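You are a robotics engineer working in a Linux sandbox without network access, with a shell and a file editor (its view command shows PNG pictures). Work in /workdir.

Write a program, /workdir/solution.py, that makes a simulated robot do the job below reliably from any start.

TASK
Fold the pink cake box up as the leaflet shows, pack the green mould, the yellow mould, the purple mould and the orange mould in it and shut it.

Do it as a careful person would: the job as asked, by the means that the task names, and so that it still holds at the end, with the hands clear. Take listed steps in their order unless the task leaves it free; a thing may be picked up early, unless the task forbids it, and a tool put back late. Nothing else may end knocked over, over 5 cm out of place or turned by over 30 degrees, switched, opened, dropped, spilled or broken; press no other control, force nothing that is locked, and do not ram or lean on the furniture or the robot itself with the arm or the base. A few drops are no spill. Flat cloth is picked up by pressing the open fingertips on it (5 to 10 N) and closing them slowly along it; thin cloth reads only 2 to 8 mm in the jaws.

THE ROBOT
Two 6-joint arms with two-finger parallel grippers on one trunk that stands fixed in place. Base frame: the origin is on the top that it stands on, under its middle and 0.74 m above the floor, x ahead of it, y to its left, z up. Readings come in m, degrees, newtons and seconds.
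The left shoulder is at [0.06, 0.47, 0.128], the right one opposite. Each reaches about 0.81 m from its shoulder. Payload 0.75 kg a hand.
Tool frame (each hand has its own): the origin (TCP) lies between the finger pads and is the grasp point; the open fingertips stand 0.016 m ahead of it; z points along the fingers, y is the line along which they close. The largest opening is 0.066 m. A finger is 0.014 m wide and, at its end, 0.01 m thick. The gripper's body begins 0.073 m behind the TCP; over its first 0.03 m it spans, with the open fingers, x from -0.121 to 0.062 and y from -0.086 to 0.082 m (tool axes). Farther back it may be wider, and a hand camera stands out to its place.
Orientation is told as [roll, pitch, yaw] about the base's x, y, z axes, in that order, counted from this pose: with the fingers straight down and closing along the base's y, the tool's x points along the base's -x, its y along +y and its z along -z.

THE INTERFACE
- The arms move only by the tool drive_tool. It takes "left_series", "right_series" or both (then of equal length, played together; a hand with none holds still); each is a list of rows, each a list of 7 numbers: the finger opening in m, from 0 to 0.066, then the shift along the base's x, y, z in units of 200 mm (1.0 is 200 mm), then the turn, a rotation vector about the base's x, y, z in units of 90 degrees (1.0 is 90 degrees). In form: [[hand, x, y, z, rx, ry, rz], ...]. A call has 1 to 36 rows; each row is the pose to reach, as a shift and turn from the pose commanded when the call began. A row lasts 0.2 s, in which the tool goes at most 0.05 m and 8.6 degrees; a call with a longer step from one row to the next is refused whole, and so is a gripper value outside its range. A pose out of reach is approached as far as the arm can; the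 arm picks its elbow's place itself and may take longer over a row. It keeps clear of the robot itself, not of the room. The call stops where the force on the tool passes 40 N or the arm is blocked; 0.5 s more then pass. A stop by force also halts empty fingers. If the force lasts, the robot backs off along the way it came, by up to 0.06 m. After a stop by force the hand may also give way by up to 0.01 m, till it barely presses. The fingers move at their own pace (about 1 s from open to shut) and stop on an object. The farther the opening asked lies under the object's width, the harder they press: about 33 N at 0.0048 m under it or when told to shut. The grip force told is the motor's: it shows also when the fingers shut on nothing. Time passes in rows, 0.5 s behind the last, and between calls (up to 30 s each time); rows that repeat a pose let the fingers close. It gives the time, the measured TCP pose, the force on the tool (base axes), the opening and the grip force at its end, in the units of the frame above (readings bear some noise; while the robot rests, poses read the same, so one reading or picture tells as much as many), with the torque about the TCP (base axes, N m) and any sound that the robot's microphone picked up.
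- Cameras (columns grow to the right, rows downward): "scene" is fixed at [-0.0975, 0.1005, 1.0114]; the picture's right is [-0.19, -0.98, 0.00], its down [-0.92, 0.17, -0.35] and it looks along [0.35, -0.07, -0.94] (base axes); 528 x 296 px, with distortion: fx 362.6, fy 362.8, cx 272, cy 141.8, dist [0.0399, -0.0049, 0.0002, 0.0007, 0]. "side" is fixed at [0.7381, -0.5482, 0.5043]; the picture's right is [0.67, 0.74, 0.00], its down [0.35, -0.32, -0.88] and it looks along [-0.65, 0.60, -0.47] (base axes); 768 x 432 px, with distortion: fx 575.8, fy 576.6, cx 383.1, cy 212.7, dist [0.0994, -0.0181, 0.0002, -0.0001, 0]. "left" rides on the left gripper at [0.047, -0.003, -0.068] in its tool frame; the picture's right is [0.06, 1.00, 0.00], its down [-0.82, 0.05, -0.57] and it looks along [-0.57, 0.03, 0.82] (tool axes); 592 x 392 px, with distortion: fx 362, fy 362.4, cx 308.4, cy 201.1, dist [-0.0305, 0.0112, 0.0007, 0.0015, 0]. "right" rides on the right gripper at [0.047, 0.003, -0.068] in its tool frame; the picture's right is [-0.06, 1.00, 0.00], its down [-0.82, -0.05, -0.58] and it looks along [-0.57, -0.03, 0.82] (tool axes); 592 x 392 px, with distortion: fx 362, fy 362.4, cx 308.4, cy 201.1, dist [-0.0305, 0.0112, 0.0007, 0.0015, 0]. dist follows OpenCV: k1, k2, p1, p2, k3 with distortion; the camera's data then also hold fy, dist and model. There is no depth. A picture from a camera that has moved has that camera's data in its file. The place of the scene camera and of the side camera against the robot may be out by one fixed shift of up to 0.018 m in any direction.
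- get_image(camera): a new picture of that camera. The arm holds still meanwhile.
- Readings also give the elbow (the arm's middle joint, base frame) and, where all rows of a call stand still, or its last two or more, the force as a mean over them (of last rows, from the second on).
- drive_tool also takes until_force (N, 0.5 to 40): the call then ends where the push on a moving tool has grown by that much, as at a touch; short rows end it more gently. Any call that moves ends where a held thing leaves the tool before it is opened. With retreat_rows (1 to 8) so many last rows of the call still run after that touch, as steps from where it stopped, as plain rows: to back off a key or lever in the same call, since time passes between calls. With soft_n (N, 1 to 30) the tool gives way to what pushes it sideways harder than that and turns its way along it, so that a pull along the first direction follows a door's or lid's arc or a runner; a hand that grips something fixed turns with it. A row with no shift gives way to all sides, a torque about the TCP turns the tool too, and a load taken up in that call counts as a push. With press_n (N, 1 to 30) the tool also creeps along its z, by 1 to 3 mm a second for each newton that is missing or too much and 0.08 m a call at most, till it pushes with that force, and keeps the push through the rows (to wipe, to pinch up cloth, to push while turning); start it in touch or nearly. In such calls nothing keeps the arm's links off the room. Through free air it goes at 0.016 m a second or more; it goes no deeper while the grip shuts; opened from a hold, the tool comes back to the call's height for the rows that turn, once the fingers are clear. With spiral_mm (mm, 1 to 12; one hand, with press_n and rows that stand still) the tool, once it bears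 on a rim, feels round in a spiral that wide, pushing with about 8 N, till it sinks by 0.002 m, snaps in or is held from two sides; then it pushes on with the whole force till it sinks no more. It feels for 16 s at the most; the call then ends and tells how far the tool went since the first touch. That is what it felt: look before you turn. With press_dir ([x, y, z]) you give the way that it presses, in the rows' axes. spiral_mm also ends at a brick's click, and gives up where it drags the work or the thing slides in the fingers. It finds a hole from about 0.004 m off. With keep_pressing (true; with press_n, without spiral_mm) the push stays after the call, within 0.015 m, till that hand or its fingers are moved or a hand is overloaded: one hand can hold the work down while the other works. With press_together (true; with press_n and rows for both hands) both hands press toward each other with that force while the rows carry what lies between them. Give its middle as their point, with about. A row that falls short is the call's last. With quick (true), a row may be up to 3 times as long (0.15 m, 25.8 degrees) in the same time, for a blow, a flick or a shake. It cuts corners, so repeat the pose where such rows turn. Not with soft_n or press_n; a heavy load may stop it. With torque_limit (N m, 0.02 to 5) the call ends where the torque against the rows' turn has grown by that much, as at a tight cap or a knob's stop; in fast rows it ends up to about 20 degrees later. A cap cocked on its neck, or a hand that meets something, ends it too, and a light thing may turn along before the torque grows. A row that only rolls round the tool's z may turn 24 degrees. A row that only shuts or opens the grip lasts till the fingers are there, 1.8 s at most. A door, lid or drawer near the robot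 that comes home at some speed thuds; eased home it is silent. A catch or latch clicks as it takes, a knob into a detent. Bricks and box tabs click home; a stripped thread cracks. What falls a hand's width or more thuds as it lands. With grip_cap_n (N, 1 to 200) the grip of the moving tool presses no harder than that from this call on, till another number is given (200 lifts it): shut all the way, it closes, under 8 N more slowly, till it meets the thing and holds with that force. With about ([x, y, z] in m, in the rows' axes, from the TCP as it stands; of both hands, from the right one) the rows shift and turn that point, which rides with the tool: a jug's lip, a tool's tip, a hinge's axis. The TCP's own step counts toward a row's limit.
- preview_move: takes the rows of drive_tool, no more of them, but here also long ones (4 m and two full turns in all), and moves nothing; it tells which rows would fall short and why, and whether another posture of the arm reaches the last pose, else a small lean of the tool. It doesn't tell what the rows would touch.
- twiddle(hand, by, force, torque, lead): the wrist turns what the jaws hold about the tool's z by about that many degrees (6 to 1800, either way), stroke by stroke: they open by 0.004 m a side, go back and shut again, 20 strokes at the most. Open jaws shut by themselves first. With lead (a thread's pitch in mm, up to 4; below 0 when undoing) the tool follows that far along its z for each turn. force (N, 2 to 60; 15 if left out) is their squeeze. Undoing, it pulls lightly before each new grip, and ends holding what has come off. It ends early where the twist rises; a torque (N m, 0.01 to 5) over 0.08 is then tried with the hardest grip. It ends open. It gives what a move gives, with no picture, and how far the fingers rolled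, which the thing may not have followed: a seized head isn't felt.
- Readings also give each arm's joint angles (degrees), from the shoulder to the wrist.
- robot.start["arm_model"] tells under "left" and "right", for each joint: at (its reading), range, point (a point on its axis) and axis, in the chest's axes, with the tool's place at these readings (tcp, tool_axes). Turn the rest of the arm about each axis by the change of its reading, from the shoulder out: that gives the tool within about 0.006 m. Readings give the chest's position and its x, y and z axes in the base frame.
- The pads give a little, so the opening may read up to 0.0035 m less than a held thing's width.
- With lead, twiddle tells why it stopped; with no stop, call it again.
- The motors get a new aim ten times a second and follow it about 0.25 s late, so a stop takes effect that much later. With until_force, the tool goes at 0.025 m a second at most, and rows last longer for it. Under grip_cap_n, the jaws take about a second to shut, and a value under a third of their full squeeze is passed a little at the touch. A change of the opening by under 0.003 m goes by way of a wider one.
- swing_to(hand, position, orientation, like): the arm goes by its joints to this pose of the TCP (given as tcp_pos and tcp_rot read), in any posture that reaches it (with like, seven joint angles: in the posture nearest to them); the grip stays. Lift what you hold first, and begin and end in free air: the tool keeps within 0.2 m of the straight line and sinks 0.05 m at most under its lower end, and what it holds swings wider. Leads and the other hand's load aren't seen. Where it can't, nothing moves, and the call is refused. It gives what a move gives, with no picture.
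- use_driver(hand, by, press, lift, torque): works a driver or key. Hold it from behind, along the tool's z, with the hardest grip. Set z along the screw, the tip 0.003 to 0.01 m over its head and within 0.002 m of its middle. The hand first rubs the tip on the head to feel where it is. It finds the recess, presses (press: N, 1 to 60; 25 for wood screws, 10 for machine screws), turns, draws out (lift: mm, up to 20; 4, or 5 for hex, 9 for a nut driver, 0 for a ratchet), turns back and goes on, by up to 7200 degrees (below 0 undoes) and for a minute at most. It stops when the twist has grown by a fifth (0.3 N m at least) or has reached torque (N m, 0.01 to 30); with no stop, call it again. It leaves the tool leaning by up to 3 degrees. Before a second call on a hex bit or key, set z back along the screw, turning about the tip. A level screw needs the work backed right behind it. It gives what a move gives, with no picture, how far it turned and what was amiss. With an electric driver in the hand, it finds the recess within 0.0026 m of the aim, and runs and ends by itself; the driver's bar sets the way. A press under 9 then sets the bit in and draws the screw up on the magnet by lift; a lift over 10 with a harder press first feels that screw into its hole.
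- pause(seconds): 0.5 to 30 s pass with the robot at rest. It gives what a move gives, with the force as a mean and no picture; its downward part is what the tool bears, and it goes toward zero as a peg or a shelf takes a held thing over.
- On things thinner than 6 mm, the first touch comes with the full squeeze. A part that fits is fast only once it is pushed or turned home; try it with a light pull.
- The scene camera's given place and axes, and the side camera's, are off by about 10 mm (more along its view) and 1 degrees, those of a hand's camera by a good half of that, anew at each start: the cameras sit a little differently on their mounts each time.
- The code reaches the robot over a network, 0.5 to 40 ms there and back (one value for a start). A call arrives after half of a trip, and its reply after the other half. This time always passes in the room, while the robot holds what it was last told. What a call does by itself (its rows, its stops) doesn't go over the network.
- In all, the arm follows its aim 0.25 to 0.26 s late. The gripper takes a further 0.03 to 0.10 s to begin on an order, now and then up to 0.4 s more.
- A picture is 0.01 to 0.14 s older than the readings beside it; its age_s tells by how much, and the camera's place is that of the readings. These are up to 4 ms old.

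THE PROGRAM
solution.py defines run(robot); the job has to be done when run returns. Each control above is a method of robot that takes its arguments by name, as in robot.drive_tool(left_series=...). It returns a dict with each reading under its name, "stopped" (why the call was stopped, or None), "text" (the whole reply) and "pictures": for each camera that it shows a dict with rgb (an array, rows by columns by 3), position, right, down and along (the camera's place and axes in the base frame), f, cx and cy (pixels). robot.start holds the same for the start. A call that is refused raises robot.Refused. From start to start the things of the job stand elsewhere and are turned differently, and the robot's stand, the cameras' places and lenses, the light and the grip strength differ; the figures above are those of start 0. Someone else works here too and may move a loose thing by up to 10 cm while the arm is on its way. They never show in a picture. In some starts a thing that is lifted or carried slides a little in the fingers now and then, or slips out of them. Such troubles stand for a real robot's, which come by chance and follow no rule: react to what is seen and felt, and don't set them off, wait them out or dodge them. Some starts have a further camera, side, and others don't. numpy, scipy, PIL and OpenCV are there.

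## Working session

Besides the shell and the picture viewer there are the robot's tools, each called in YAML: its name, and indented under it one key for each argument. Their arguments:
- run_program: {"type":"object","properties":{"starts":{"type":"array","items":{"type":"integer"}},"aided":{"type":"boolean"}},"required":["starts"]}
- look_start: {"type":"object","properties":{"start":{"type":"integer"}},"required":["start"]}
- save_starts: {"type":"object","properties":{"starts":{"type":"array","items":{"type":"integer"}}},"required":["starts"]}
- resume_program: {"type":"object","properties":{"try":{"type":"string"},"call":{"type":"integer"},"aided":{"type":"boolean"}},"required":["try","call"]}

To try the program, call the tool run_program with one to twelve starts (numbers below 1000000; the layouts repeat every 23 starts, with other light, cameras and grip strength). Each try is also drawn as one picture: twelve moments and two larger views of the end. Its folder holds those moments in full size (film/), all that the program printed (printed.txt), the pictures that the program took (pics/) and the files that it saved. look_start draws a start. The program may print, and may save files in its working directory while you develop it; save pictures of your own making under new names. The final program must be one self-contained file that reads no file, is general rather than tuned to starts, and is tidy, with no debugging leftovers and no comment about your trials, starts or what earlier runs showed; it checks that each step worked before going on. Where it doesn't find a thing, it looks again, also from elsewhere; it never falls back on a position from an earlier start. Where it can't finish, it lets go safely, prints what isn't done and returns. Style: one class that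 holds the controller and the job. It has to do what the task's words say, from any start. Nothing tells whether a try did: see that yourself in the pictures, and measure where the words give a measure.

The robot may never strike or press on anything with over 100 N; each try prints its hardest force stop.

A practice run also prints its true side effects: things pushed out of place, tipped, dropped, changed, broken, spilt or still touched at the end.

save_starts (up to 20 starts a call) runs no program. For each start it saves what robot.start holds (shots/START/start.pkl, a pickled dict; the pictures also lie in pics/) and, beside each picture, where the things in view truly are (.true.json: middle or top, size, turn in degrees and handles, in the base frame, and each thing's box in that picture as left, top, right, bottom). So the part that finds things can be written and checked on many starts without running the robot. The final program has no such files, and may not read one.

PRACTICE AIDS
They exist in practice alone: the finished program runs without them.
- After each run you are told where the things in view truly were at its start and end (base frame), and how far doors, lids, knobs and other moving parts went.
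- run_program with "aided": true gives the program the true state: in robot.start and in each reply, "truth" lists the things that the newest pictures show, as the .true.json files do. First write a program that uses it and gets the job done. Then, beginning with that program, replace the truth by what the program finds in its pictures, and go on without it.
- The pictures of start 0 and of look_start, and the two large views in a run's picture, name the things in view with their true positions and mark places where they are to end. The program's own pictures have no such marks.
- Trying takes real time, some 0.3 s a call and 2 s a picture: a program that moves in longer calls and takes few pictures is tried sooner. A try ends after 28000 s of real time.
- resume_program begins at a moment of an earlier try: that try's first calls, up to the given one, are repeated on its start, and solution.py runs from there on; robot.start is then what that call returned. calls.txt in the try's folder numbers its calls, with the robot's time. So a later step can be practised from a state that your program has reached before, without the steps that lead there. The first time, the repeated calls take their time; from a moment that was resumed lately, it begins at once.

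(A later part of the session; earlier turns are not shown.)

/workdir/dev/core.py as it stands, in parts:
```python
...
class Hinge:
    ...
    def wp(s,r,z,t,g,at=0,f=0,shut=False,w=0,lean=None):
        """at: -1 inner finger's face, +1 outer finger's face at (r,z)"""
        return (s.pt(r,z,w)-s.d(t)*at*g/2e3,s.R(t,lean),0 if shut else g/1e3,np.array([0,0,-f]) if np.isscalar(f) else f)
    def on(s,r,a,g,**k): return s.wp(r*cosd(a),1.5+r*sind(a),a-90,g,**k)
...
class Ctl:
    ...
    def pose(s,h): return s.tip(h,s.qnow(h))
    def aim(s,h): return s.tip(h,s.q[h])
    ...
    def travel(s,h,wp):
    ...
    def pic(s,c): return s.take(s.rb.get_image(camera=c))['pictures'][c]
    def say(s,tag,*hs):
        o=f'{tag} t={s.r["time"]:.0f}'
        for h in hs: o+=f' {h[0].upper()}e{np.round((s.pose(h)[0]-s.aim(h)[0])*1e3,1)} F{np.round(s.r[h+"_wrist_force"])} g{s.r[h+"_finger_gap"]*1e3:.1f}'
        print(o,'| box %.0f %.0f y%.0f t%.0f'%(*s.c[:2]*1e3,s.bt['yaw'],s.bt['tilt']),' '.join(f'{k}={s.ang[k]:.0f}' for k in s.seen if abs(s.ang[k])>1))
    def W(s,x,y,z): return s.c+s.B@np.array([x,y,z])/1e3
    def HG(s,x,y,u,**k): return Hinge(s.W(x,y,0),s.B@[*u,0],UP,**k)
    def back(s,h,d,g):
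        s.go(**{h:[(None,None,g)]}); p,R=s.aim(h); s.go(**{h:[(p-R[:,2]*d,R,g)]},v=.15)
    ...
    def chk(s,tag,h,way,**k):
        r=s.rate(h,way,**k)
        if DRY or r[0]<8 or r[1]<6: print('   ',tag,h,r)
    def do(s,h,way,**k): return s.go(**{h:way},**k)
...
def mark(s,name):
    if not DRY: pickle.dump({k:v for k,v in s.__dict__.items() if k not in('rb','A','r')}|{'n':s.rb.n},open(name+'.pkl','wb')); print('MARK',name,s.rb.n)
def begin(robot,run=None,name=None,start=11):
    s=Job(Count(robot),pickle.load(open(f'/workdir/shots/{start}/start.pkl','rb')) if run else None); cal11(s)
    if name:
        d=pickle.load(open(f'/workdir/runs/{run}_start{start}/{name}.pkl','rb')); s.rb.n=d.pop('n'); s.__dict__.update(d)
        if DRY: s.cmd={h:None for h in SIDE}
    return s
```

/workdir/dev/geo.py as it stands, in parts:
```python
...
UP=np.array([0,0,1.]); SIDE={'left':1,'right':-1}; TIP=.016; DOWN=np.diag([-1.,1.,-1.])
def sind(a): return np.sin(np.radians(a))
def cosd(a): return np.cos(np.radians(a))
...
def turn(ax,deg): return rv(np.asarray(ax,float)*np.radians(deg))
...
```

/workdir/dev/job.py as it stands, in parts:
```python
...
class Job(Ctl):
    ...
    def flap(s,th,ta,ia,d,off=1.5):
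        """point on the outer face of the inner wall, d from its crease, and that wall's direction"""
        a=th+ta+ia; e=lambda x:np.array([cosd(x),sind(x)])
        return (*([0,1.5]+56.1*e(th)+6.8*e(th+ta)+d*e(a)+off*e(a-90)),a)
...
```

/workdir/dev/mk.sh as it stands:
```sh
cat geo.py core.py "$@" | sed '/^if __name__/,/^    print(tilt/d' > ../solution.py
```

resume_program:
  try: "042_start11"
  call: 133
  aided: true

```text
start 11: the program ran to its end; ended at 373 s after 15 calls; force stops 0; side effects: cake box left back ear is still touched; picture: runs/043_start11/film.png
truly, at the start (base frame, m): pink cake box middle [0.222, -0.118, 0.002], turned 89.0 degrees; mould middle [0.07, 0.339, 0.02], turned -129.0 degrees; pink cake box inside top [0.218, -0.118, 0.003], turned 89.0 degrees; mould middle [0.017, 0.274, 0.02], turned -122.0 degrees; mould middle [0.135, 0.286, 0.02], turned -115.0 degrees; mould middle [0.083, 0.221, 0.02], turned -108.0 degrees; pink cake box left inner wall middle [0.218, -0.317, 0.002], turned to 0.0 degrees (shut 90.0, open 0.0); pink cake box left front ear middle [0.3, -0.248, 0.002], turned to -0.0 degrees (shut 90.0, open 0.0); pink cake box left wall top middle [0.218, -0.286, 0.002], turned to 0.0 degrees (shut 90.0, open 0.0); pink cake box left outer wall middle [0.219, -0.255, 0.002], turned to -0.0 degrees (shut 90.0, open 0.0); small white board middle [0.076, 0.28, 0.005], turned -129.0 degrees; pink cake box right inner wall middle [0.226, 0.08, 0.002], turned to 0.0 degrees (shut 90.0, open 0.0); pink cake box left back ear middle [0.139, -0.245, 0.002], turned to 0.0 degrees (shut 90.0, open 0.0); pink cake box right wall top middle [0.225, 0.05, 0.002], turned to 0.0 degrees (shut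 90.0, open 0.0); pink cake box front wall middle [0.304, -0.12, 0.002], turned to -0.0 degrees (shut 90.0, open 0.0); pink cake box right front ear middle [0.305, 0.009, 0.002], turned to -0.0 degrees (shut 90.0, open 0.0)
truly, at the end (base frame, m): pink cake box middle [0.245, -0.081, 0.003], turned 81.0 degrees; pink cake box inside top [0.241, -0.08, 0.004], turned 81.0 degrees; mould middle [0.017, 0.274, 0.02], turned -122.0 degrees; mould middle [0.135, 0.286, 0.02], turned -115.0 degrees; pink cake box left back ear middle [0.197, -0.178, 0.03], turned to 93.1 degrees (shut 90.0, open 0.0); pink cake box right inner wall middle [0.264, 0.034, 0.065], turned to 65.6 degrees (shut 90.0, open 0.0); pink cake box left outer wall middle [0.222, -0.215, 0.002], turned to 0.7 degrees (shut 90.0, open 0.0); pink cake box left wall top middle [0.217, -0.246, 0.002], turned to 0.6 degrees (shut 90.0, open 0.0); pink cake box right wall top middle [0.269, 0.06, 0.051], turned to 40.7 degrees (shut 90.0, open 0.0); pink cake box right front ear middle [0.294, 0.018, 0.031], turned to 88.3 degrees (shut 90.0, open 0.0); pink cake box left front ear middle [0.283, -0.217, 0.028], turned to -11.2 degrees (shut 90.0, open 0.0); pink cake box right back ear middle [0.231, 0.029, 0.031], turned to 87.8 degrees (shut 90.0, open 0.0); pink cake box right outer wall middle [0.266, 0.043, 0.026], turned to 52.1 degrees (shut 90.0, open 0.0); pink cake box left lid wing middle [0.138, -0.182, 0.1], turned to 0.5 degrees (shut 90.0, open 0.0); pink cake box left inner wall middle [0.212, -0.277, 0.003], turned to 0.2 degrees (shut 90.0, open 0.0); pink cake box right lid wing middle [0.176, 0.049, 0.101], turned to -0.2 degrees (shut 90.0, open 0.0)
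truly, parts that move: pink cake box left inner wall turns from 90 (shut) to 0 (open) degrees: 0 at the start, 0 to 0.3 on the way, 0.2 at the end; pink cake box left front ear turns from 90 (shut) to 0 (open) degrees: -0 at the start, -11.2 to -0 on the way, -11.2 at the end; pink cake box left wall top turns from 90 (shut) to 0 (open) degrees: 0 at the start, 0 to 0.6 on the way, 0.6 at the end; pink cake box left outer wall turns from 90 (shut) to 0 (open) degrees: -0 at the start, -0 to 0.7 on the way, 0.7 at the end; pink cake box right inner wall turns from 90 (shut) to 0 (open) degrees: 0 at the start, 0 to 110.7 on the way, 65.6 at the end; pink cake box left back ear turns from 90 (shut) to 0 (open) degrees: 0 at the start, 0 to 93.4 on the way, 93.1 at the end; pink cake box right wall top turns from 90 (shut) to 0 (open) degrees: 0 at the start, 0 to 71.9 on the way, 40.7 at the end; pink cake box front wall turns from 90 (shut) to 0 (open) degrees: -0 at the start, -0 to 87.1 on the way, 87.1 at the end
full t=360 Le[-1.2  1.1  3.2] F[-6.  8. -4.] g8.2 | box 242 -75 y83 t0 back=88 outer+=90 top+=70 inner+=110 fear-=-11 bear-=90
roll 5 t=361 Le[ 2.5 -2.9  1.2] F[-4.  9.  4.] g9.6 | box 243 -79 y82 t0 back=88 outer+=90 top+=70 inner+=110 fear-=-11 bear-=92
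roll 10 t=362 Le[ 3.7 -2.2  1.4] F[-5. 14.  6.] g12.3 | box 244 -79 y82 t0 back=88 outer+=90 top+=70 inner+=110 fear-=-11 bear-=92
roll 15 t=363 Le[ 5.  -1.5  1.4] F[-6. 17.  6.] g15.1 | box 244 -80 y81 t0 back=88 outer+=90 top+=71 inner+=109 fear-=-11 bear-=93
roll 20 t=364 Le[ 5.8 -1.2  1.5] F[-6. 16.  6.] g18.1 | box 245 -81 y81 t0 back=88 outer+=90 top+=72 inner+=108 fear-=-11 bear-=93
MARK rolled 140
drag 12 t=366 Le[ 5.2 -1.3  0.1] F[-0.  4. 14.] g19.4 | box 244 -81 y81 t0 back=88 outer+=90 top+=72 inner+=108 fear-=-11 bear-=93
drag 17 t=367 Le[ 5.2 -1.3  0. ] F[ 4. -4. 21.] g19.4 | box 244 -81 y81 t0 front=87 back=88 outer+=90 top+=72 inner+=108 fear-=-11 bear-=93
drag 22 t=368 Le[ 5.4 -1.2 -0.9] F[-3. 11. 22.] g19.5 | box 244 -81 y81 t0 front=87 back=88 outer+=90 top+=72 inner+=108 fear-=-11 bear-=93
open t=371 | box 245 -81 y81 t0 front=87 back=88 outer+=89 top+=65 inner+=104 fear-=-11 bear-=93
  !! joint margin left -7.7
away t=373 | box 245 -81 y81 t1 fear+=88 bear+=88 top+=41 inner+=66 fear-=-11 bear-=93
MARK roll 148
```

```bash
cd /workdir/dev; cat > e12.py <<'E'
def run(robot):
    s=begin(robot,'037','flap'); s.pic('scene')
    F=s.HG(54.1,-50,(1,0),side=1,lean=20); s.do(R,[F.on(38,88,30)]); s.do(R,[F.on(38,88,0)]); s.do(R,[F.on(38,92,0,f=8)]); s.say('grabbed',R)
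    k=1; h=L; F=s.HG(0,108.2*k,(0,k),side=k,lean=0)
    def P(th,ta):
        r,z,a=s.flap(th,ta,ta,28); return F.wp(r+10,z,0,64,-1)
    def D(b,t,out,f=0):
        r,z,a=s.flap(90,85,b+5,47); g=min(64,(1.5+out-r)*cosd(t)+(58-z)*sind(t)); return F.wp(r,z,t,g,-1,f=f)
    a=F.wp(92,72,0,64,-1); push=[a]+[P(a,.35*a) for a in(70,80,90)]+[P(90,40),F.wp(-35,70,0,64,-1),F.wp(-52,66,0,64,-1)]
    down=[D(0,0,12),D(15,0,10),D(30,4,3),D(45,8,0),D(60,12,0),D(70,12,0)]
    s.chk('roll',h,push+down,but=[n+SG[k] for n in('outer','top','inner')])
    s.travel(h,(a[0]+[0,0,.05],*a[1:])); s.do(h,push,v=.06); s.say('over',h); mark(s,'over')
    for w in down: s.do(h,[w],v=.03); s.say('down',h)
    mark(s,'down'); w=D(90,12,0); s.do(h,[(*w[:2],0)],hold=4); s.say('squeezed',h); mark(s,'squeezed')
    s.do(h,[(*w[:2],0,-10*UP)],hold=3); s.say('down',h); s.do(h,[(*w[:2],0)]); s.do(L,[(None,None,.04)]); s.say('open'); s.back(L,.06,.04); s.pic('left'); s.say('away'); mark(s,'roll')
E
sh mk.sh job.py e12.py; python3 dry.py | grep -v ' t=' | tail -8
```

```text
    roll left (6, 4, 'fear+')
  !! joint margin left -7.7
26.89999999999999 19
```

resume_program:
  try: "037_start11"
  call: 101
  aided: true

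```text
start 11: the program ran to its end; ended at 324 s after 20 calls; force stops 0; side effects: cake box front is still touched; picture: runs/044_start11/film.png
truly, at the start (base frame, m): pink cake box middle [0.222, -0.118, 0.002], turned 89.0 degrees; mould middle [0.07, 0.339, 0.02], turned -129.0 degrees; pink cake box inside top [0.218, -0.118, 0.003], turned 89.0 degrees; mould middle [0.017, 0.274, 0.02], turned -122.0 degrees; mould middle [0.135, 0.286, 0.02], turned -115.0 degrees; mould middle [0.083, 0.221, 0.02], turned -108.0 degrees; pink cake box left inner wall middle [0.218, -0.317, 0.002], turned to 0.0 degrees (shut 90.0, open 0.0); pink cake box left front ear middle [0.3, -0.248, 0.002], turned to -0.0 degrees (shut 90.0, open 0.0); pink cake box left wall top middle [0.218, -0.286, 0.002], turned to 0.0 degrees (shut 90.0, open 0.0); pink cake box left outer wall middle [0.219, -0.255, 0.002], turned to -0.0 degrees (shut 90.0, open 0.0); small white board middle [0.076, 0.28, 0.005], turned -129.0 degrees; pink cake box right inner wall middle [0.226, 0.08, 0.002], turned to 0.0 degrees (shut 90.0, open 0.0); pink cake box left back ear middle [0.139, -0.245, 0.002], turned to 0.0 degrees (shut 90.0, open 0.0); pink cake box right wall top middle [0.225, 0.05, 0.002], turned to 0.0 degrees (shut 90.0, open 0.0); pink cake box front wall middle [0.304, -0.12, 0.002], turned to -0.0 degrees (shut 90.0, open 0.0); pink cake box right front ear middle [0.305, 0.009, 0.002], turned to -0.0 degrees (shut 90.0, open 0.0)
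truly, at the end (base frame, m): pink cake box middle [0.241, -0.138, 0.002], turned 83.0 degrees; mould middle [0.07, 0.339, 0.02], turned -129.0 degrees; pink cake box inside top [0.237, -0.137, 0.004], turned 83.0 degrees; mould middle [0.017, 0.274, 0.02], turned -122.0 degrees; mould middle [0.135, 0.286, 0.02], turned -115.0 degrees; mould middle [0.083, 0.221, 0.02], turned -108.0 degrees; pink cake box right inner wall middle [0.256, -0.022, 0.062], turned to 66.0 degrees (shut 90.0, open 0.0); pink cake box front wall middle [0.294, -0.145, 0.03], turned to 91.7 degrees (shut 90.0, open 0.0); pink cake box right wall top middle [0.26, 0.004, 0.05], turned to 43.1 degrees (shut 90.0, open 0.0); pink cake box left front ear middle [0.282, -0.272, 0.028], turned to -11.2 degrees (shut 90.0, open 0.0); pink cake box right front ear middle [0.284, -0.037, 0.028], turned to 88.4 degrees (shut 90.0, open 0.0); pink cake box right outer wall middle [0.258, -0.013, 0.025], turned to 51.6 degrees (shut 90.0, open 0.0); pink cake box left outer wall middle [0.224, -0.273, 0.002], turned to 0.3 degrees (shut 90.0, open 0.0); pink cake box right back ear middle [0.175, -0.022, 0.026], turned to 87.4 degrees (shut 90.0, open 0.0); pink cake box left wall top middle [0.22, -0.304, 0.002], turned to 0.6 degrees (shut 90.0, open 0.0); pink cake box left back ear middle [0.148, -0.233, 0.025], turned to 87.2 degrees (shut 90.0, open 0.0)
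truly, parts that move: pink cake box left inner wall turns from 90 (shut) to 0 (open) degrees: 0 at the start, 0 to 0.3 on the way, 0.3 at the end; pink cake box left front ear turns from 90 (shut) to 0 (open) degrees: -0 at the start, -11.3 to -0 on the way, -11.2 at the end; pink cake box left wall top turns from 90 (shut) to 0 (open) degrees: 0 at the start, 0 to 0.7 on the way, 0.6 at the end; pink cake box left outer wall turns from 90 (shut) to 0 (open) degrees: -0 at the start, -0 to 0.3 on the way, 0.3 at the end; pink cake box right inner wall turns from 90 (shut) to 0 (open) degrees: 0 at the start, 0 to 116.2 on the way, 66 at the end; pink cake box left back ear turns from 90 (shut) to 0 (open) degrees: 0 at the start, 0 to 87.3 on the way, 87.2 at the end; pink cake box right wall top turns from 90 (shut) to 0 (open) degrees: 0 at the start, 0 to 80.1 on the way, 43.1 at the end; pink cake box front wall turns from 90 (shut) to 0 (open) degrees: -0 at the start, -0 to 91.9 on the way, 91.7 at the end
grabbed t=303 Re[-3.3 -1.1 -3.1] F[7. 4. 1.] g2.3 | box 241 -137 y83 t0 front=92 fear+=88 outer+=45 top+=32 inner+=1 fear-=-11 bear-=87
    roll left (7, 4, 'fear+')
over t=309 Le[2.9 2.7 2.3] F[-6. 19.  0.] g63.9 | box 241 -137 y83 t0 front=92 fear+=90 bear+=87 outer+=90 top+=67 inner+=15 fear-=-11 bear-=87
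MARK over 107
down t=310 Le[3.1 1.7 1.9] F[-3. 12.  3.] g63.9 | box 241 -137 y83 t0 front=92 fear+=90 bear+=87 outer+=90 top+=69 inner+=22 fear-=-11 bear-=87
down t=311 Le[ 2.7 -0.   0.5] F[ 3. -5.  4.] g63.9 | box 240 -137 y83 t0 front=92 fear+=90 bear+=87 outer+=90 top+=70 inner+=38 fear-=-11 bear-=87
down t=312 Le[1.3 0.2 4.2] F[-6. 18.  0.] g54.0 | box 240 -137 y83 t0 front=91 fear+=89 bear+=87 outer+=87 top+=80 inner+=40 fear-=-11 bear-=87
down t=313 Le[ 0.3 -1.6  4. ] F[-6. 19. -0.] g46.6 | box 240 -137 y83 t0 front=91 fear+=89 bear+=87 outer+=87 top+=80 inner+=54 fear-=-11 bear-=87
down t=314 Le[-1.4 -2.   2.4] F[  4. -11.   6.] g40.2 | box 240 -138 y83 t0 front=92 fear+=89 bear+=87 outer+=88 top+=78 inner+=73 fear-=-11 bear-=87
  STOP stopped in row 2 (left hand): the held thing left the tool; the commanded pose is now
down t=316 Le[-1.2 -2.3  2.7] F[  8. -24.  -0.] g34.5 | box 240 -138 y83 t0 front=92 fear+=89 bear+=87 outer+=88 top+=76 inner+=84 fear-=-11 bear-=87
MARK down 114
squeezed t=318 Le[-0.3 -6.3  9. ] F[  6. -20.   3.] g14.2 | box 241 -139 y83 t0 front=92 fear+=90 bear+=87 outer+=90 top+=64 inner+=116 fear-=-11 bear-=87
MARK squeezed 115
down t=319 Le[-0.2 -6.3  8.8] F[  5. -14.  10.] g13.8 | box 241 -139 y83 t0 front=92 fear+=90 bear+=87 outer+=90 top+=64 inner+=116 fear-=-11 bear-=87
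open t=322 | box 241 -138 y83 t0 front=92 fear+=90 bear+=87 outer+=89 top+=64 inner+=104 fear-=-11 bear-=87
  !! joint margin left -7.7
away t=324 | box 241 -138 y83 t0 front=92 fear+=88 bear+=87 outer+=52 top+=43 inner+=66 fear-=-11 bear-=87
MARK roll 121
```

```bash
cd /workdir/dev; sed -i "s/{k}={s.ang\[k\]:.0f}/{k}={s.ang[k]:.{int(k[:3] in('top','inn','out'))}f}/; s/for k in s.seen if abs(s.ang\[k\])>1))/for k in s.seen if abs(s.ang[k])>1.5 and k not in s.quiet))/; s/    KP=np/    quiet=(); KP=np/" core.py; cat > e12.py <<'E'
def run(robot):
    s=begin(robot,'044','squeezed'); s.quiet=('fear-','bear-','bear+'); s.pic('left')
    p,Q=s.aim(L); p=s.pose(L)[0]; s.do(L,[(p,Q,0,-3*UP)],hold=2); s.say('full',L)
    for c in(12,8):
        s.do(L,[(p,Q,0,-3*UP)],hold=3,grip_cap_n=c); s.say(f'cap {c}',L)
        for a in(4,8,12):
            s.do(L,[(p+[0,0,.00015*a],turn(s.B[:,0],a)@Q,0,-6*UP)],hold=2); s.say(f'roll {a}',L)
            if s.ang['top+']>84: break
        else:
            s.do(L,[(p,Q,0,-6*UP)],hold=2); s.say('back',L); continue
        break
    s.do(L,[(s.pose(L)[0],s.aim(L)[1],0)]); s.do(L,[(None,None,.045)],grip_cap_n=200); s.say('open'); s.back(L,.04,.045); s.pic('left'); s.say('away'); mark(s,'roll')
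E
sh mk.sh job.py e12.py; python3 dry.py | tail -3
```

```text
open t=23 | box 241 -139 y83 t0 
away t=25 | box 241 -139 y83 t0 
24.6 16
```

resume_program:
  try: "044_start11"
  call: 115
  aided: true

```text
start 11: the program ran to its end; ended at 338 s after 17 calls; force stops 0; side effects: cake box front is still touched; cake box right inner is still touched; picture: runs/045_start11/film.png
truly, at the start (base frame, m): pink cake box middle [0.222, -0.118, 0.002], turned 89.0 degrees; mould middle [0.07, 0.339, 0.02], turned -129.0 degrees; pink cake box inside top [0.218, -0.118, 0.003], turned 89.0 degrees; mould middle [0.017, 0.274, 0.02], turned -122.0 degrees; mould middle [0.135, 0.286, 0.02], turned -115.0 degrees; mould middle [0.083, 0.221, 0.02], turned -108.0 degrees; pink cake box left inner wall middle [0.218, -0.317, 0.002], turned to 0.0 degrees (shut 90.0, open 0.0); pink cake box left front ear middle [0.3, -0.248, 0.002], turned to -0.0 degrees (shut 90.0, open 0.0); pink cake box left wall top middle [0.218, -0.286, 0.002], turned to 0.0 degrees (shut 90.0, open 0.0); pink cake box left outer wall middle [0.219, -0.255, 0.002], turned to -0.0 degrees (shut 90.0, open 0.0); small white board middle [0.076, 0.28, 0.005], turned -129.0 degrees; pink cake box right inner wall middle [0.226, 0.08, 0.002], turned to 0.0 degrees (shut 90.0, open 0.0); pink cake box left back ear middle [0.139, -0.245, 0.002], turned to 0.0 degrees (shut 90.0, open 0.0); pink cake box right wall top middle [0.225, 0.05, 0.002], turned to 0.0 degrees (shut 90.0, open 0.0); pink cake box front wall middle [0.304, -0.12, 0.002], turned to -0.0 degrees (shut 90.0, open 0.0); pink cake box right front ear middle [0.305, 0.009, 0.002], turned to -0.0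 degrees (shut 90.0, open 0.0)
truly, at the end (base frame, m): pink cake box middle [0.241, -0.138, 0.004], turned 83.0 degrees; mould middle [0.07, 0.339, 0.02], turned -129.0 degrees; pink cake box inside top [0.237, -0.137, 0.005], turned 83.0 degrees; mould middle [0.017, 0.274, 0.02], turned -122.0 degrees; mould middle [0.135, 0.286, 0.02], turned -115.0 degrees; mould middle [0.083, 0.221, 0.02], turned -108.0 degrees; pink cake box right inner wall middle [0.252, -0.049, 0.056], turned to 76.0 degrees (shut 90.0, open 0.0); pink cake box right wall top middle [0.256, -0.022, 0.064], turned to 47.8 degrees (shut 90.0, open 0.0); pink cake box right outer wall middle [0.255, -0.025, 0.034], turned to 78.3 degrees (shut 90.0, open 0.0); pink cake box front wall middle [0.294, -0.145, 0.032], turned to 91.7 degrees (shut 90.0, open 0.0); pink cake box left front ear middle [0.282, -0.273, 0.028], turned to -11.2 degrees (shut 90.0, open 0.0); pink cake box left outer wall middle [0.224, -0.273, 0.002], turned to 1.2 degrees (shut 90.0, open 0.0); pink cake box left wall top middle [0.22, -0.304, 0.002], turned to 0.6 degrees (shut 90.0, open 0.0); pink cake box back wall middle [0.159, -0.127, 0.004], turned to 0.1 degrees (shut 90.0, open 0.0); pink cake box left back ear middle [0.148, -0.233, 0.025], turned to 87.2 degrees (shut 90.0, open 0.0); pink cake box left inner wall middle [0.216, -0.335, 0.002], turned to 0.3 degrees (shut 90.0, open 0.0)
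truly, parts that move: pink cake box left inner wall turns from 90 (shut) to 0 (open) degrees: 0 at the start, 0 to 0.3 on the way, 0.3 at the end; pink cake box left front ear turns from 90 (shut) to 0 (open) degrees: -0 at the start, -11.2 to -0 on the way, -11.2 at the end; pink cake box left wall top turns from 90 (shut) to 0 (open) degrees: 0 at the start, 0 to 0.7 on the way, 0.6 at the end; pink cake box left outer wall turns from 90 (shut) to 0 (open) degrees: -0 at the start, -0 to 1.3 on the way, 1.2 at the end; pink cake box right inner wall turns from 90 (shut) to 0 (open) degrees: 0 at the start, 0 to 117.3 on the way, 76 at the end; pink cake box left back ear turns from 90 (shut) to 0 (open) degrees: 0 at the start, 0 to 87.2 on the way, 87.2 at the end; pink cake box right wall top turns from 90 (shut) to 0 (open) degrees: 0 at the start, 0 to 80.1 on the way, 47.8 at the end; pink cake box front wall turns from 90 (shut) to 0 (open) degrees: -0 at the start, -0 to 91.9 on the way, 91.7 at the end
full t=319 Le[2.3 0.  3.2] F[-1.  6.  5.] g14.0 | box 244 -139 y82 t1 front=92 fear+=90 outer+=90.5 top+=62.5 inner+=117.2
cap 12 t=320 Le[ 2.6 -0.1  3. ] F[-1.  7.  5.] g14.9 | box 244 -139 y82 t1 front=92 fear+=90 outer+=90.5 top+=62.8 inner+=116.9
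  !! joint margin left -0.4
roll 4 t=322 Le[ 3.8 -0.7  0.8] F[0. 4. 7.] g17.5 | box 245 -141 y82 t1 front=92 fear+=90 outer+=90.5 top+=63.2 inner+=116.5
  !! joint margin left -7.7
roll 8 t=323 Le[ 0.9 -5.4  0.3] F[ 2. -1.  5.] g19.7 | box 240 -139 y83 t0 front=92 fear+=90 outer+=90.4 top+=63.6 inner+=116.2
  !! joint margin left -7.7
roll 12 t=324 Le[-1.7 -9.3  2.3] F[ 1. -7.  7.] g21.4 | box 234 -133 y83 t0 front=92 fear+=90 outer+=90.4 top+=64.5 inner+=115.3
back t=326 Le[-1.8  1.9 -2.3] F[-2.  7. -1.] g16.3 | box 240 -138 y83 t0 front=92 fear+=90 outer+=90.4 top+=64.3 inner+=115.5
cap 8 t=327 Le[-0.6  0.9 -2. ] F[  7. -20.   1.] g16.3 | box 241 -139 y83 t0 front=92 fear+=90 outer+=90.4 top+=64.2 inner+=115.5
  !! joint margin left -0.5
roll 4 t=329 Le[ 2.2  0.9 -1.8] F[-6. 17.  4.] g18.5 | box 243 -140 y82 t0 front=92 fear+=90 outer+=90.4 top+=64.4 inner+=115.4
  !! joint margin left -7.7
roll 8 t=330 Le[-0.  -3.7 -1.2] F[-2.  6.  6.] g20.7 | box 239 -138 y83 t0 front=92 fear+=90 outer+=90.4 top+=64.6 inner+=115.2
  !! joint margin left -7.7
roll 12 t=331 Le[-2.1 -9.8  0.6] F[  4. -15.   7.] g23.0 | box 234 -133 y84 t0 front=92 fear+=90 outer+=90.3 top+=65.5 inner+=114.3
back t=333 Le[-1.3  2.5 -8. ] F[-1.  0. -4.] g18.0 | box 240 -138 y83 t0 front=92 fear+=90 outer+=90.4 top+=64.7 inner+=115.1
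open t=336 | box 241 -138 y83 t1 front=92 fear+=89 outer+=88.8 top+=61.4 inner+=102.4
  !! joint margin left 1.3
away t=338 | box 241 -138 y83 t1 front=92 fear+=89 outer+=78.3 top+=47.8 inner+=76.0
MARK roll 132
```

```bash
cd /workdir/dev; ls -la; cat geo.py
```

```text
total 10292
drwxr-xr-x 2 agent agent    4096 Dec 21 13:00 .
drwxr-xr-x 8 agent agent    4096 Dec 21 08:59 ..
-rw-r--r-- 1 agent agent   12139 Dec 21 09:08 al.pkl
-rw-r--r-- 1 agent agent   10402 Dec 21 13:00 core.py
-rw-r--r-- 1 agent agent    6334 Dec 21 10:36 ctl.py
-rw-r--r-- 1 agent agent    2235 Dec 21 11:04 dry.py
-rw-r--r-- 1 agent agent     489 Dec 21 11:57 e11.py
-rw-r--r-- 1 agent agent     704 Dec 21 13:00 e12.py
-rw-r--r-- 1 agent agent    4123 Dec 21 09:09 edge.py
-rw-r--r-- 1 agent agent    1559 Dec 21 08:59 exp1.py
-rw-r--r-- 1 agent agent    1278 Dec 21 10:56 exp10.py
-rw-r--r-- 1 agent agent    1634 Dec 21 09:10 exp2.py
-rw-r--r-- 1 agent agent    1441 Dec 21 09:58 exp3.py
-rw-r--r-- 1 agent agent     769 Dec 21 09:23 exp4.py
-rw-r--r-- 1 agent agent    1612 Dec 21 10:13 exp5.py
-rw-r--r-- 1 agent agent    2406 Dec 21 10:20 exp6.py
-rw-r--r-- 1 agent agent     937 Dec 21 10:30 exp7.py
-rw-r--r-- 1 agent agent    1701 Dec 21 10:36 exp8.py
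-rw-r--r-- 1 agent agent    1248 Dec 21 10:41 exp9.py
-rw-r--r-- 1 agent agent    2486 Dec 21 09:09 fitk.py
-rw-r--r-- 1 agent agent    6266 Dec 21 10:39 geo.py
-rw-r--r-- 1 agent agent    7788 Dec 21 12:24 job.py
-rw-r--r-- 1 agent agent    2203 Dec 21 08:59 kin.py
-rw-r--r-- 1 agent agent    4209 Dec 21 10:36 lib.py
-rw-r--r-- 1 agent agent      83 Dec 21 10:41 mk.sh
-rw-r--r-- 1 agent agent 9840128 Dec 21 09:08 mos.npy
-rw-r--r-- 1 agent agent    3159 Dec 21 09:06 mosaic.py
-rw-r--r-- 1 agent agent  535514 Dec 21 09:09 poses.pkl
-rw-r--r-- 1 agent agent     593 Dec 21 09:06 showmos.py
-rw-r--r-- 1 agent agent     548 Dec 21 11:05 srch.py
-rw-r--r-- 1 agent agent     424 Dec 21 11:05 t1.py
-rw-r--r-- 1 agent agent    1663 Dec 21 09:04 vis.py
import numpy as np, cv2, time, pickle
from itertools import product
from scipy.spatial.transform import Rotation
UP=np.array([0,0,1.]); SIDE={'left':1,'right':-1}; TIP=.016; DOWN=np.diag([-1.,1.,-1.])
def sind(a): return np.sin(np.radians(a))
def cosd(a): return np.cos(np.radians(a))
def unit(v): return np.asarray(v,float)/np.linalg.norm(v)
def rv(v): return cv2.Rodrigues(np.asarray(v,float))[0]
def turn(ax,deg): return rv(np.asarray(ax,float)*np.radians(deg))
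def logR(R): return Rotation.from_matrix(R).as_rotvec()
def Rz(d): return turn(UP,d)
def rpy2R(o): return Rotation.from_euler('xyz',o,degrees=True).as_matrix()@DOWN
def R2rpy(R): return Rotation.from_matrix(R@DOWN).as_euler('xyz',degrees=True)
def frame(z,y):
    z=unit(z); y=unit(y-z*(np.asarray(y)@z)); return np.c_[np.cross(y,z),y,z]
def tilt(az,deg,roll=0):
    """the hand's body leans by deg toward azimuth az; roll 0: rail level, mount on top"""
    return Rz(az+180)@turn([0,1,0],-deg)@DOWN@Rz(roll)
J6=[0,1,3,4,5,6]
class Arm:
    def __init__(s,start,hand):
        m=start['arm_model'][hand]; P=np.array(m['point'])+start['chest position']; s.sg=SIDE[hand]
        s.sh=P[1]; s.l1=np.linalg.norm(P[3]-P[1]); s.l2=np.linalg.norm(P[5]-P[3]); s.l3=np.linalg.norm(np.array(m['tcp'])-m['point'][5])
        s.l1,s.l2,s.l3=np.hypot(.3,.06),round(s.l2,3),round(s.l3,3)
        s.lim=np.radians(np.array(m['range'])[J6]); s.b=np.arctan2(.06,.3)
    def fk(s,q,full=False):
        R1=rv([0,0,-s.sg*q[0]]); y=R1[:,1]; el=s.sh+s.l1*(R1@[np.sin(q[1]+s.b),0,np.cos(q[1]+s.b)])
        R3=R1@rv([0,q[1]+q[2],0]); wr=el+s.l2*R3[:,2]; R4=R3@rv([0,0,-s.sg*q[3]]); R=R4@rv([0,q[4],0])@rv([0,0,-s.sg*q[5]]); p=wr+s.l3*R[:,2]
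        if full: return p,R,np.array([s.sh,s.sh,el,wr,wr,wr]),np.array([-s.sg*UP,y,y,-s.sg*R3[:,2],R4[:,1],-s.sg*R[:,2]])
        return p,R
    def jac(s,q):
        p,R,P,A=s.fk(q,True); return np.r_[np.cross(A,p-P).T,A.T]
    def ik(s,p,R,near=None,flip=False):
        w=p-s.l3*R[:,2]-s.sh; az=np.arctan2(w[1],w[0]); d=min(np.linalg.norm(w),s.l1+s.l2-1e-6)
        up=np.arctan2(np.hypot(w[0],w[1]),w[2])-np.arccos(np.clip((s.l1**2+d*d-s.l2**2)/(2*s.l1*d),-1,1))
        fo=up+np.arccos((d*d-s.l1**2-s.l2**2)/(2*s.l1*s.l2)); M=(rv([0,0,az])@rv([0,fo,0])).T@R
        a,b,c=np.arctan2(M[1,2],M[0,2]),np.arccos(np.clip(M[2,2],-1,1)),np.arctan2(M[2,1],-M[2,0])
        Q=np.array([[-s.sg*az,up-s.b,fo-up+s.b,-s.sg*(a+k*np.pi),b*(1-2*k),-s.sg*(c+k*np.pi)] for k in(0,1)])
        if near is None: return (Q[int(flip)]+np.pi)%(2*np.pi)-np.pi
        Q=near+(Q-near+np.pi)%(2*np.pi)-np.pi; return Q[np.abs(Q-near).sum(1).argmin()]
    def margin(s,q):
        return np.degrees(min((q-s.lim[:,0]).min(),(s.lim[:,1]-q).min(),abs(q[4])-.1,(q[2]-s.b-.2)*.7))
# ---- shapes (mm)
def hand_boxes(g):
    B=[(-36,36,-45,45,-122,-89),(-22,22,-86,86,-122,-89),(36,62,-13,13,-102,-74),(-121,-70,-23,23,-150,-92),(-70,-20,-15,15,-160,-135),(-30,30,-33,33,-245,-122)]
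    for a,b,x,y in((0,14,8,10),(14,28,13,10.5),(28,44,19,15),(44,62,26,21),(62,89,30,25)):
        B+=[(-x,x,g/2,g/2+y,-b,-a),(-x,x,-g/2-y,-g/2,-b,-a)]
    return np.array(B,float).reshape(-1,3,2)/1e3
def box_points(B,step=.018):
    out=[];idx=[]
    for i,b in enumerate(B):
        G=np.stack(np.meshgrid(*[np.linspace(l,h,2+int((h-l)/step)) for l,h in b]),-1).reshape(-1,3)
        G=G[((G==b[:,0])|(G==b[:,1])).any(1)]; out.append(G); idx+=[i]*len(G)
    return np.vstack(out),np.array(idx)
HP,HI=box_points(hand_boxes(0))
def hand_points(p,R,g,skip=0):
    P=HP.copy(); f=HI>=6; P[f,1]+=np.where(HI[f]%2,-1,1)*g/2
    return p+P[(HI<6)|(HI>=6+2*skip)]@R.T
def to_boxes(P,p,R,B):
    X=((P-p)@R)[:,None]; d=np.maximum(B[None,:,:,0]-X,X-B[None,:,:,1]); return np.where(d.max(2)<0,d.max(2),np.linalg.norm(np.maximum(d,0),axis=2)).min()
def to_segment(P,a,b):
    t=np.clip((P-a)@(b-a)/((b-a)@(b-a)),0,1); return np.linalg.norm(P-a-t[:,None]*(b-a),axis=1).min()
def rect(x0,x1,y0,y1): return [(x0,y0),(x1,y0),(x1,y1),(x0,y1)]
PANELS={'base':(None,(0,0),(1,0),rect(-54,54,-108,108)),'front':('base',(54.1,0),(1,0),rect(54,110.5,-105,105)),'back':('base',(-54.1,0),(-1,0),rect(-110.5,-54,-105,105)),
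 'lid':('back',(-110.5,0),(-1,0),rect(-215,-110.5,-97,97)),'tuck':('lid',(-215,0),(-1,0),[(-215,93),(-247,93),(-260,88),(-265,75),(-265,-75),(-260,-88),(-247,-93),(-215,-93)])}
for k,n in((1,'+'),(-1,'-')):
    f=lambda P,j=1:[(j*x,k*y) for x,y in P]
    ear=[(57.7,105),(108.3,105),(107,130),(93,154),(61.5,154),(57.7,150.5)]
    PANELS.update({'fear'+n:('front',(0,105*k),(0,k),f(ear)),'bear'+n:('back',(0,105*k),(0,k),f(ear,-1)),'outer'+n:('base',(0,108.2*k),(0,k),f(rect(-55.6,55.6,108.2,164.3))),
     'top'+n:('outer'+n,(0,164.3*k),(0,k),f(rect(-51.5,51.5,164.3,171.1))),'inner'+n:('top'+n,(0,171.1*k),(0,k),f([(-51.5,171.1),(51.5,171.1),(49,226.5),(-49,226.5)])),
     'wing'+n:('lid',(0,97*k),(0,k),f([(-113,97),(-113.7,104),(-117,112),(-123,119.5),(-136,130),(-157,143),(-191,143),(-209,97)]))})
def placed(c,B,ang):
    """for each panel (R,t): flat box-frame point (m) -> world"""
    T={}
    for n,(par,H,u,_) in PANELS.items():
        if par is None: T[n]=(B,c); continue
        H=np.array([*H,1.5])/1e3; Q=turn(np.cross([*u,0],UP),ang.get(n,0)); R,t=T[par]; T[n]=(R@Q,t+R@(H-Q@H))
    return T
EDGES={}
for n,v in PANELS.items():
    V=np.array(v[3])/1e3; E=np.roll(V,-1,0)-V; N=np.c_[E[:,1],-E[:,0]]/np.linalg.norm(E,axis=1)[:,None]; N*=np.sign(((V-V.mean(0))*N).sum(1))[:,None]; EDGES[n]=(N,(V*N).sum(1))
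def to_panels(P,T,skip=()):
    best=(9,'')
    for n,(R,t) in T.items():
        if n in skip: continue
        X=(P-t)@R; d=np.hypot(np.maximum((X[:,:2]@EDGES[n][0].T-EDGES[n][1]).max(1),0),np.maximum(np.abs(X[:,2]-.0015)-.0015,0)).min()
        best=min(best,(d,n))
    return best
if __name__=='__main__':
    import kin
    for n in(0,5,11):
        st=pickle.load(open(f'/workdir/shots/{n}/start.pkl','rb'))
        for h in SIDE:
            A=Arm(st,h); K=kin.Kin(st,h); q=K.q0+np.random.randn(6)*.3
            p,R=A.fk(q); p2,R2=K.fk(q); q2=A.ik(np.array(st[h+'_tcp_pos']),rpy2R(st[h+'_tcp_rot']))
            print(h,A.sh,A.l2,A.l3,((p-p2)*1e3).round(1),np.degrees(logR(R@R2.T)).round(2),np.abs(A.ik(p,R)-q).max().round(5),np.degrees(q2-K.q0).round(2))
    print(tilt(90,30).round(2),len(HP))
```

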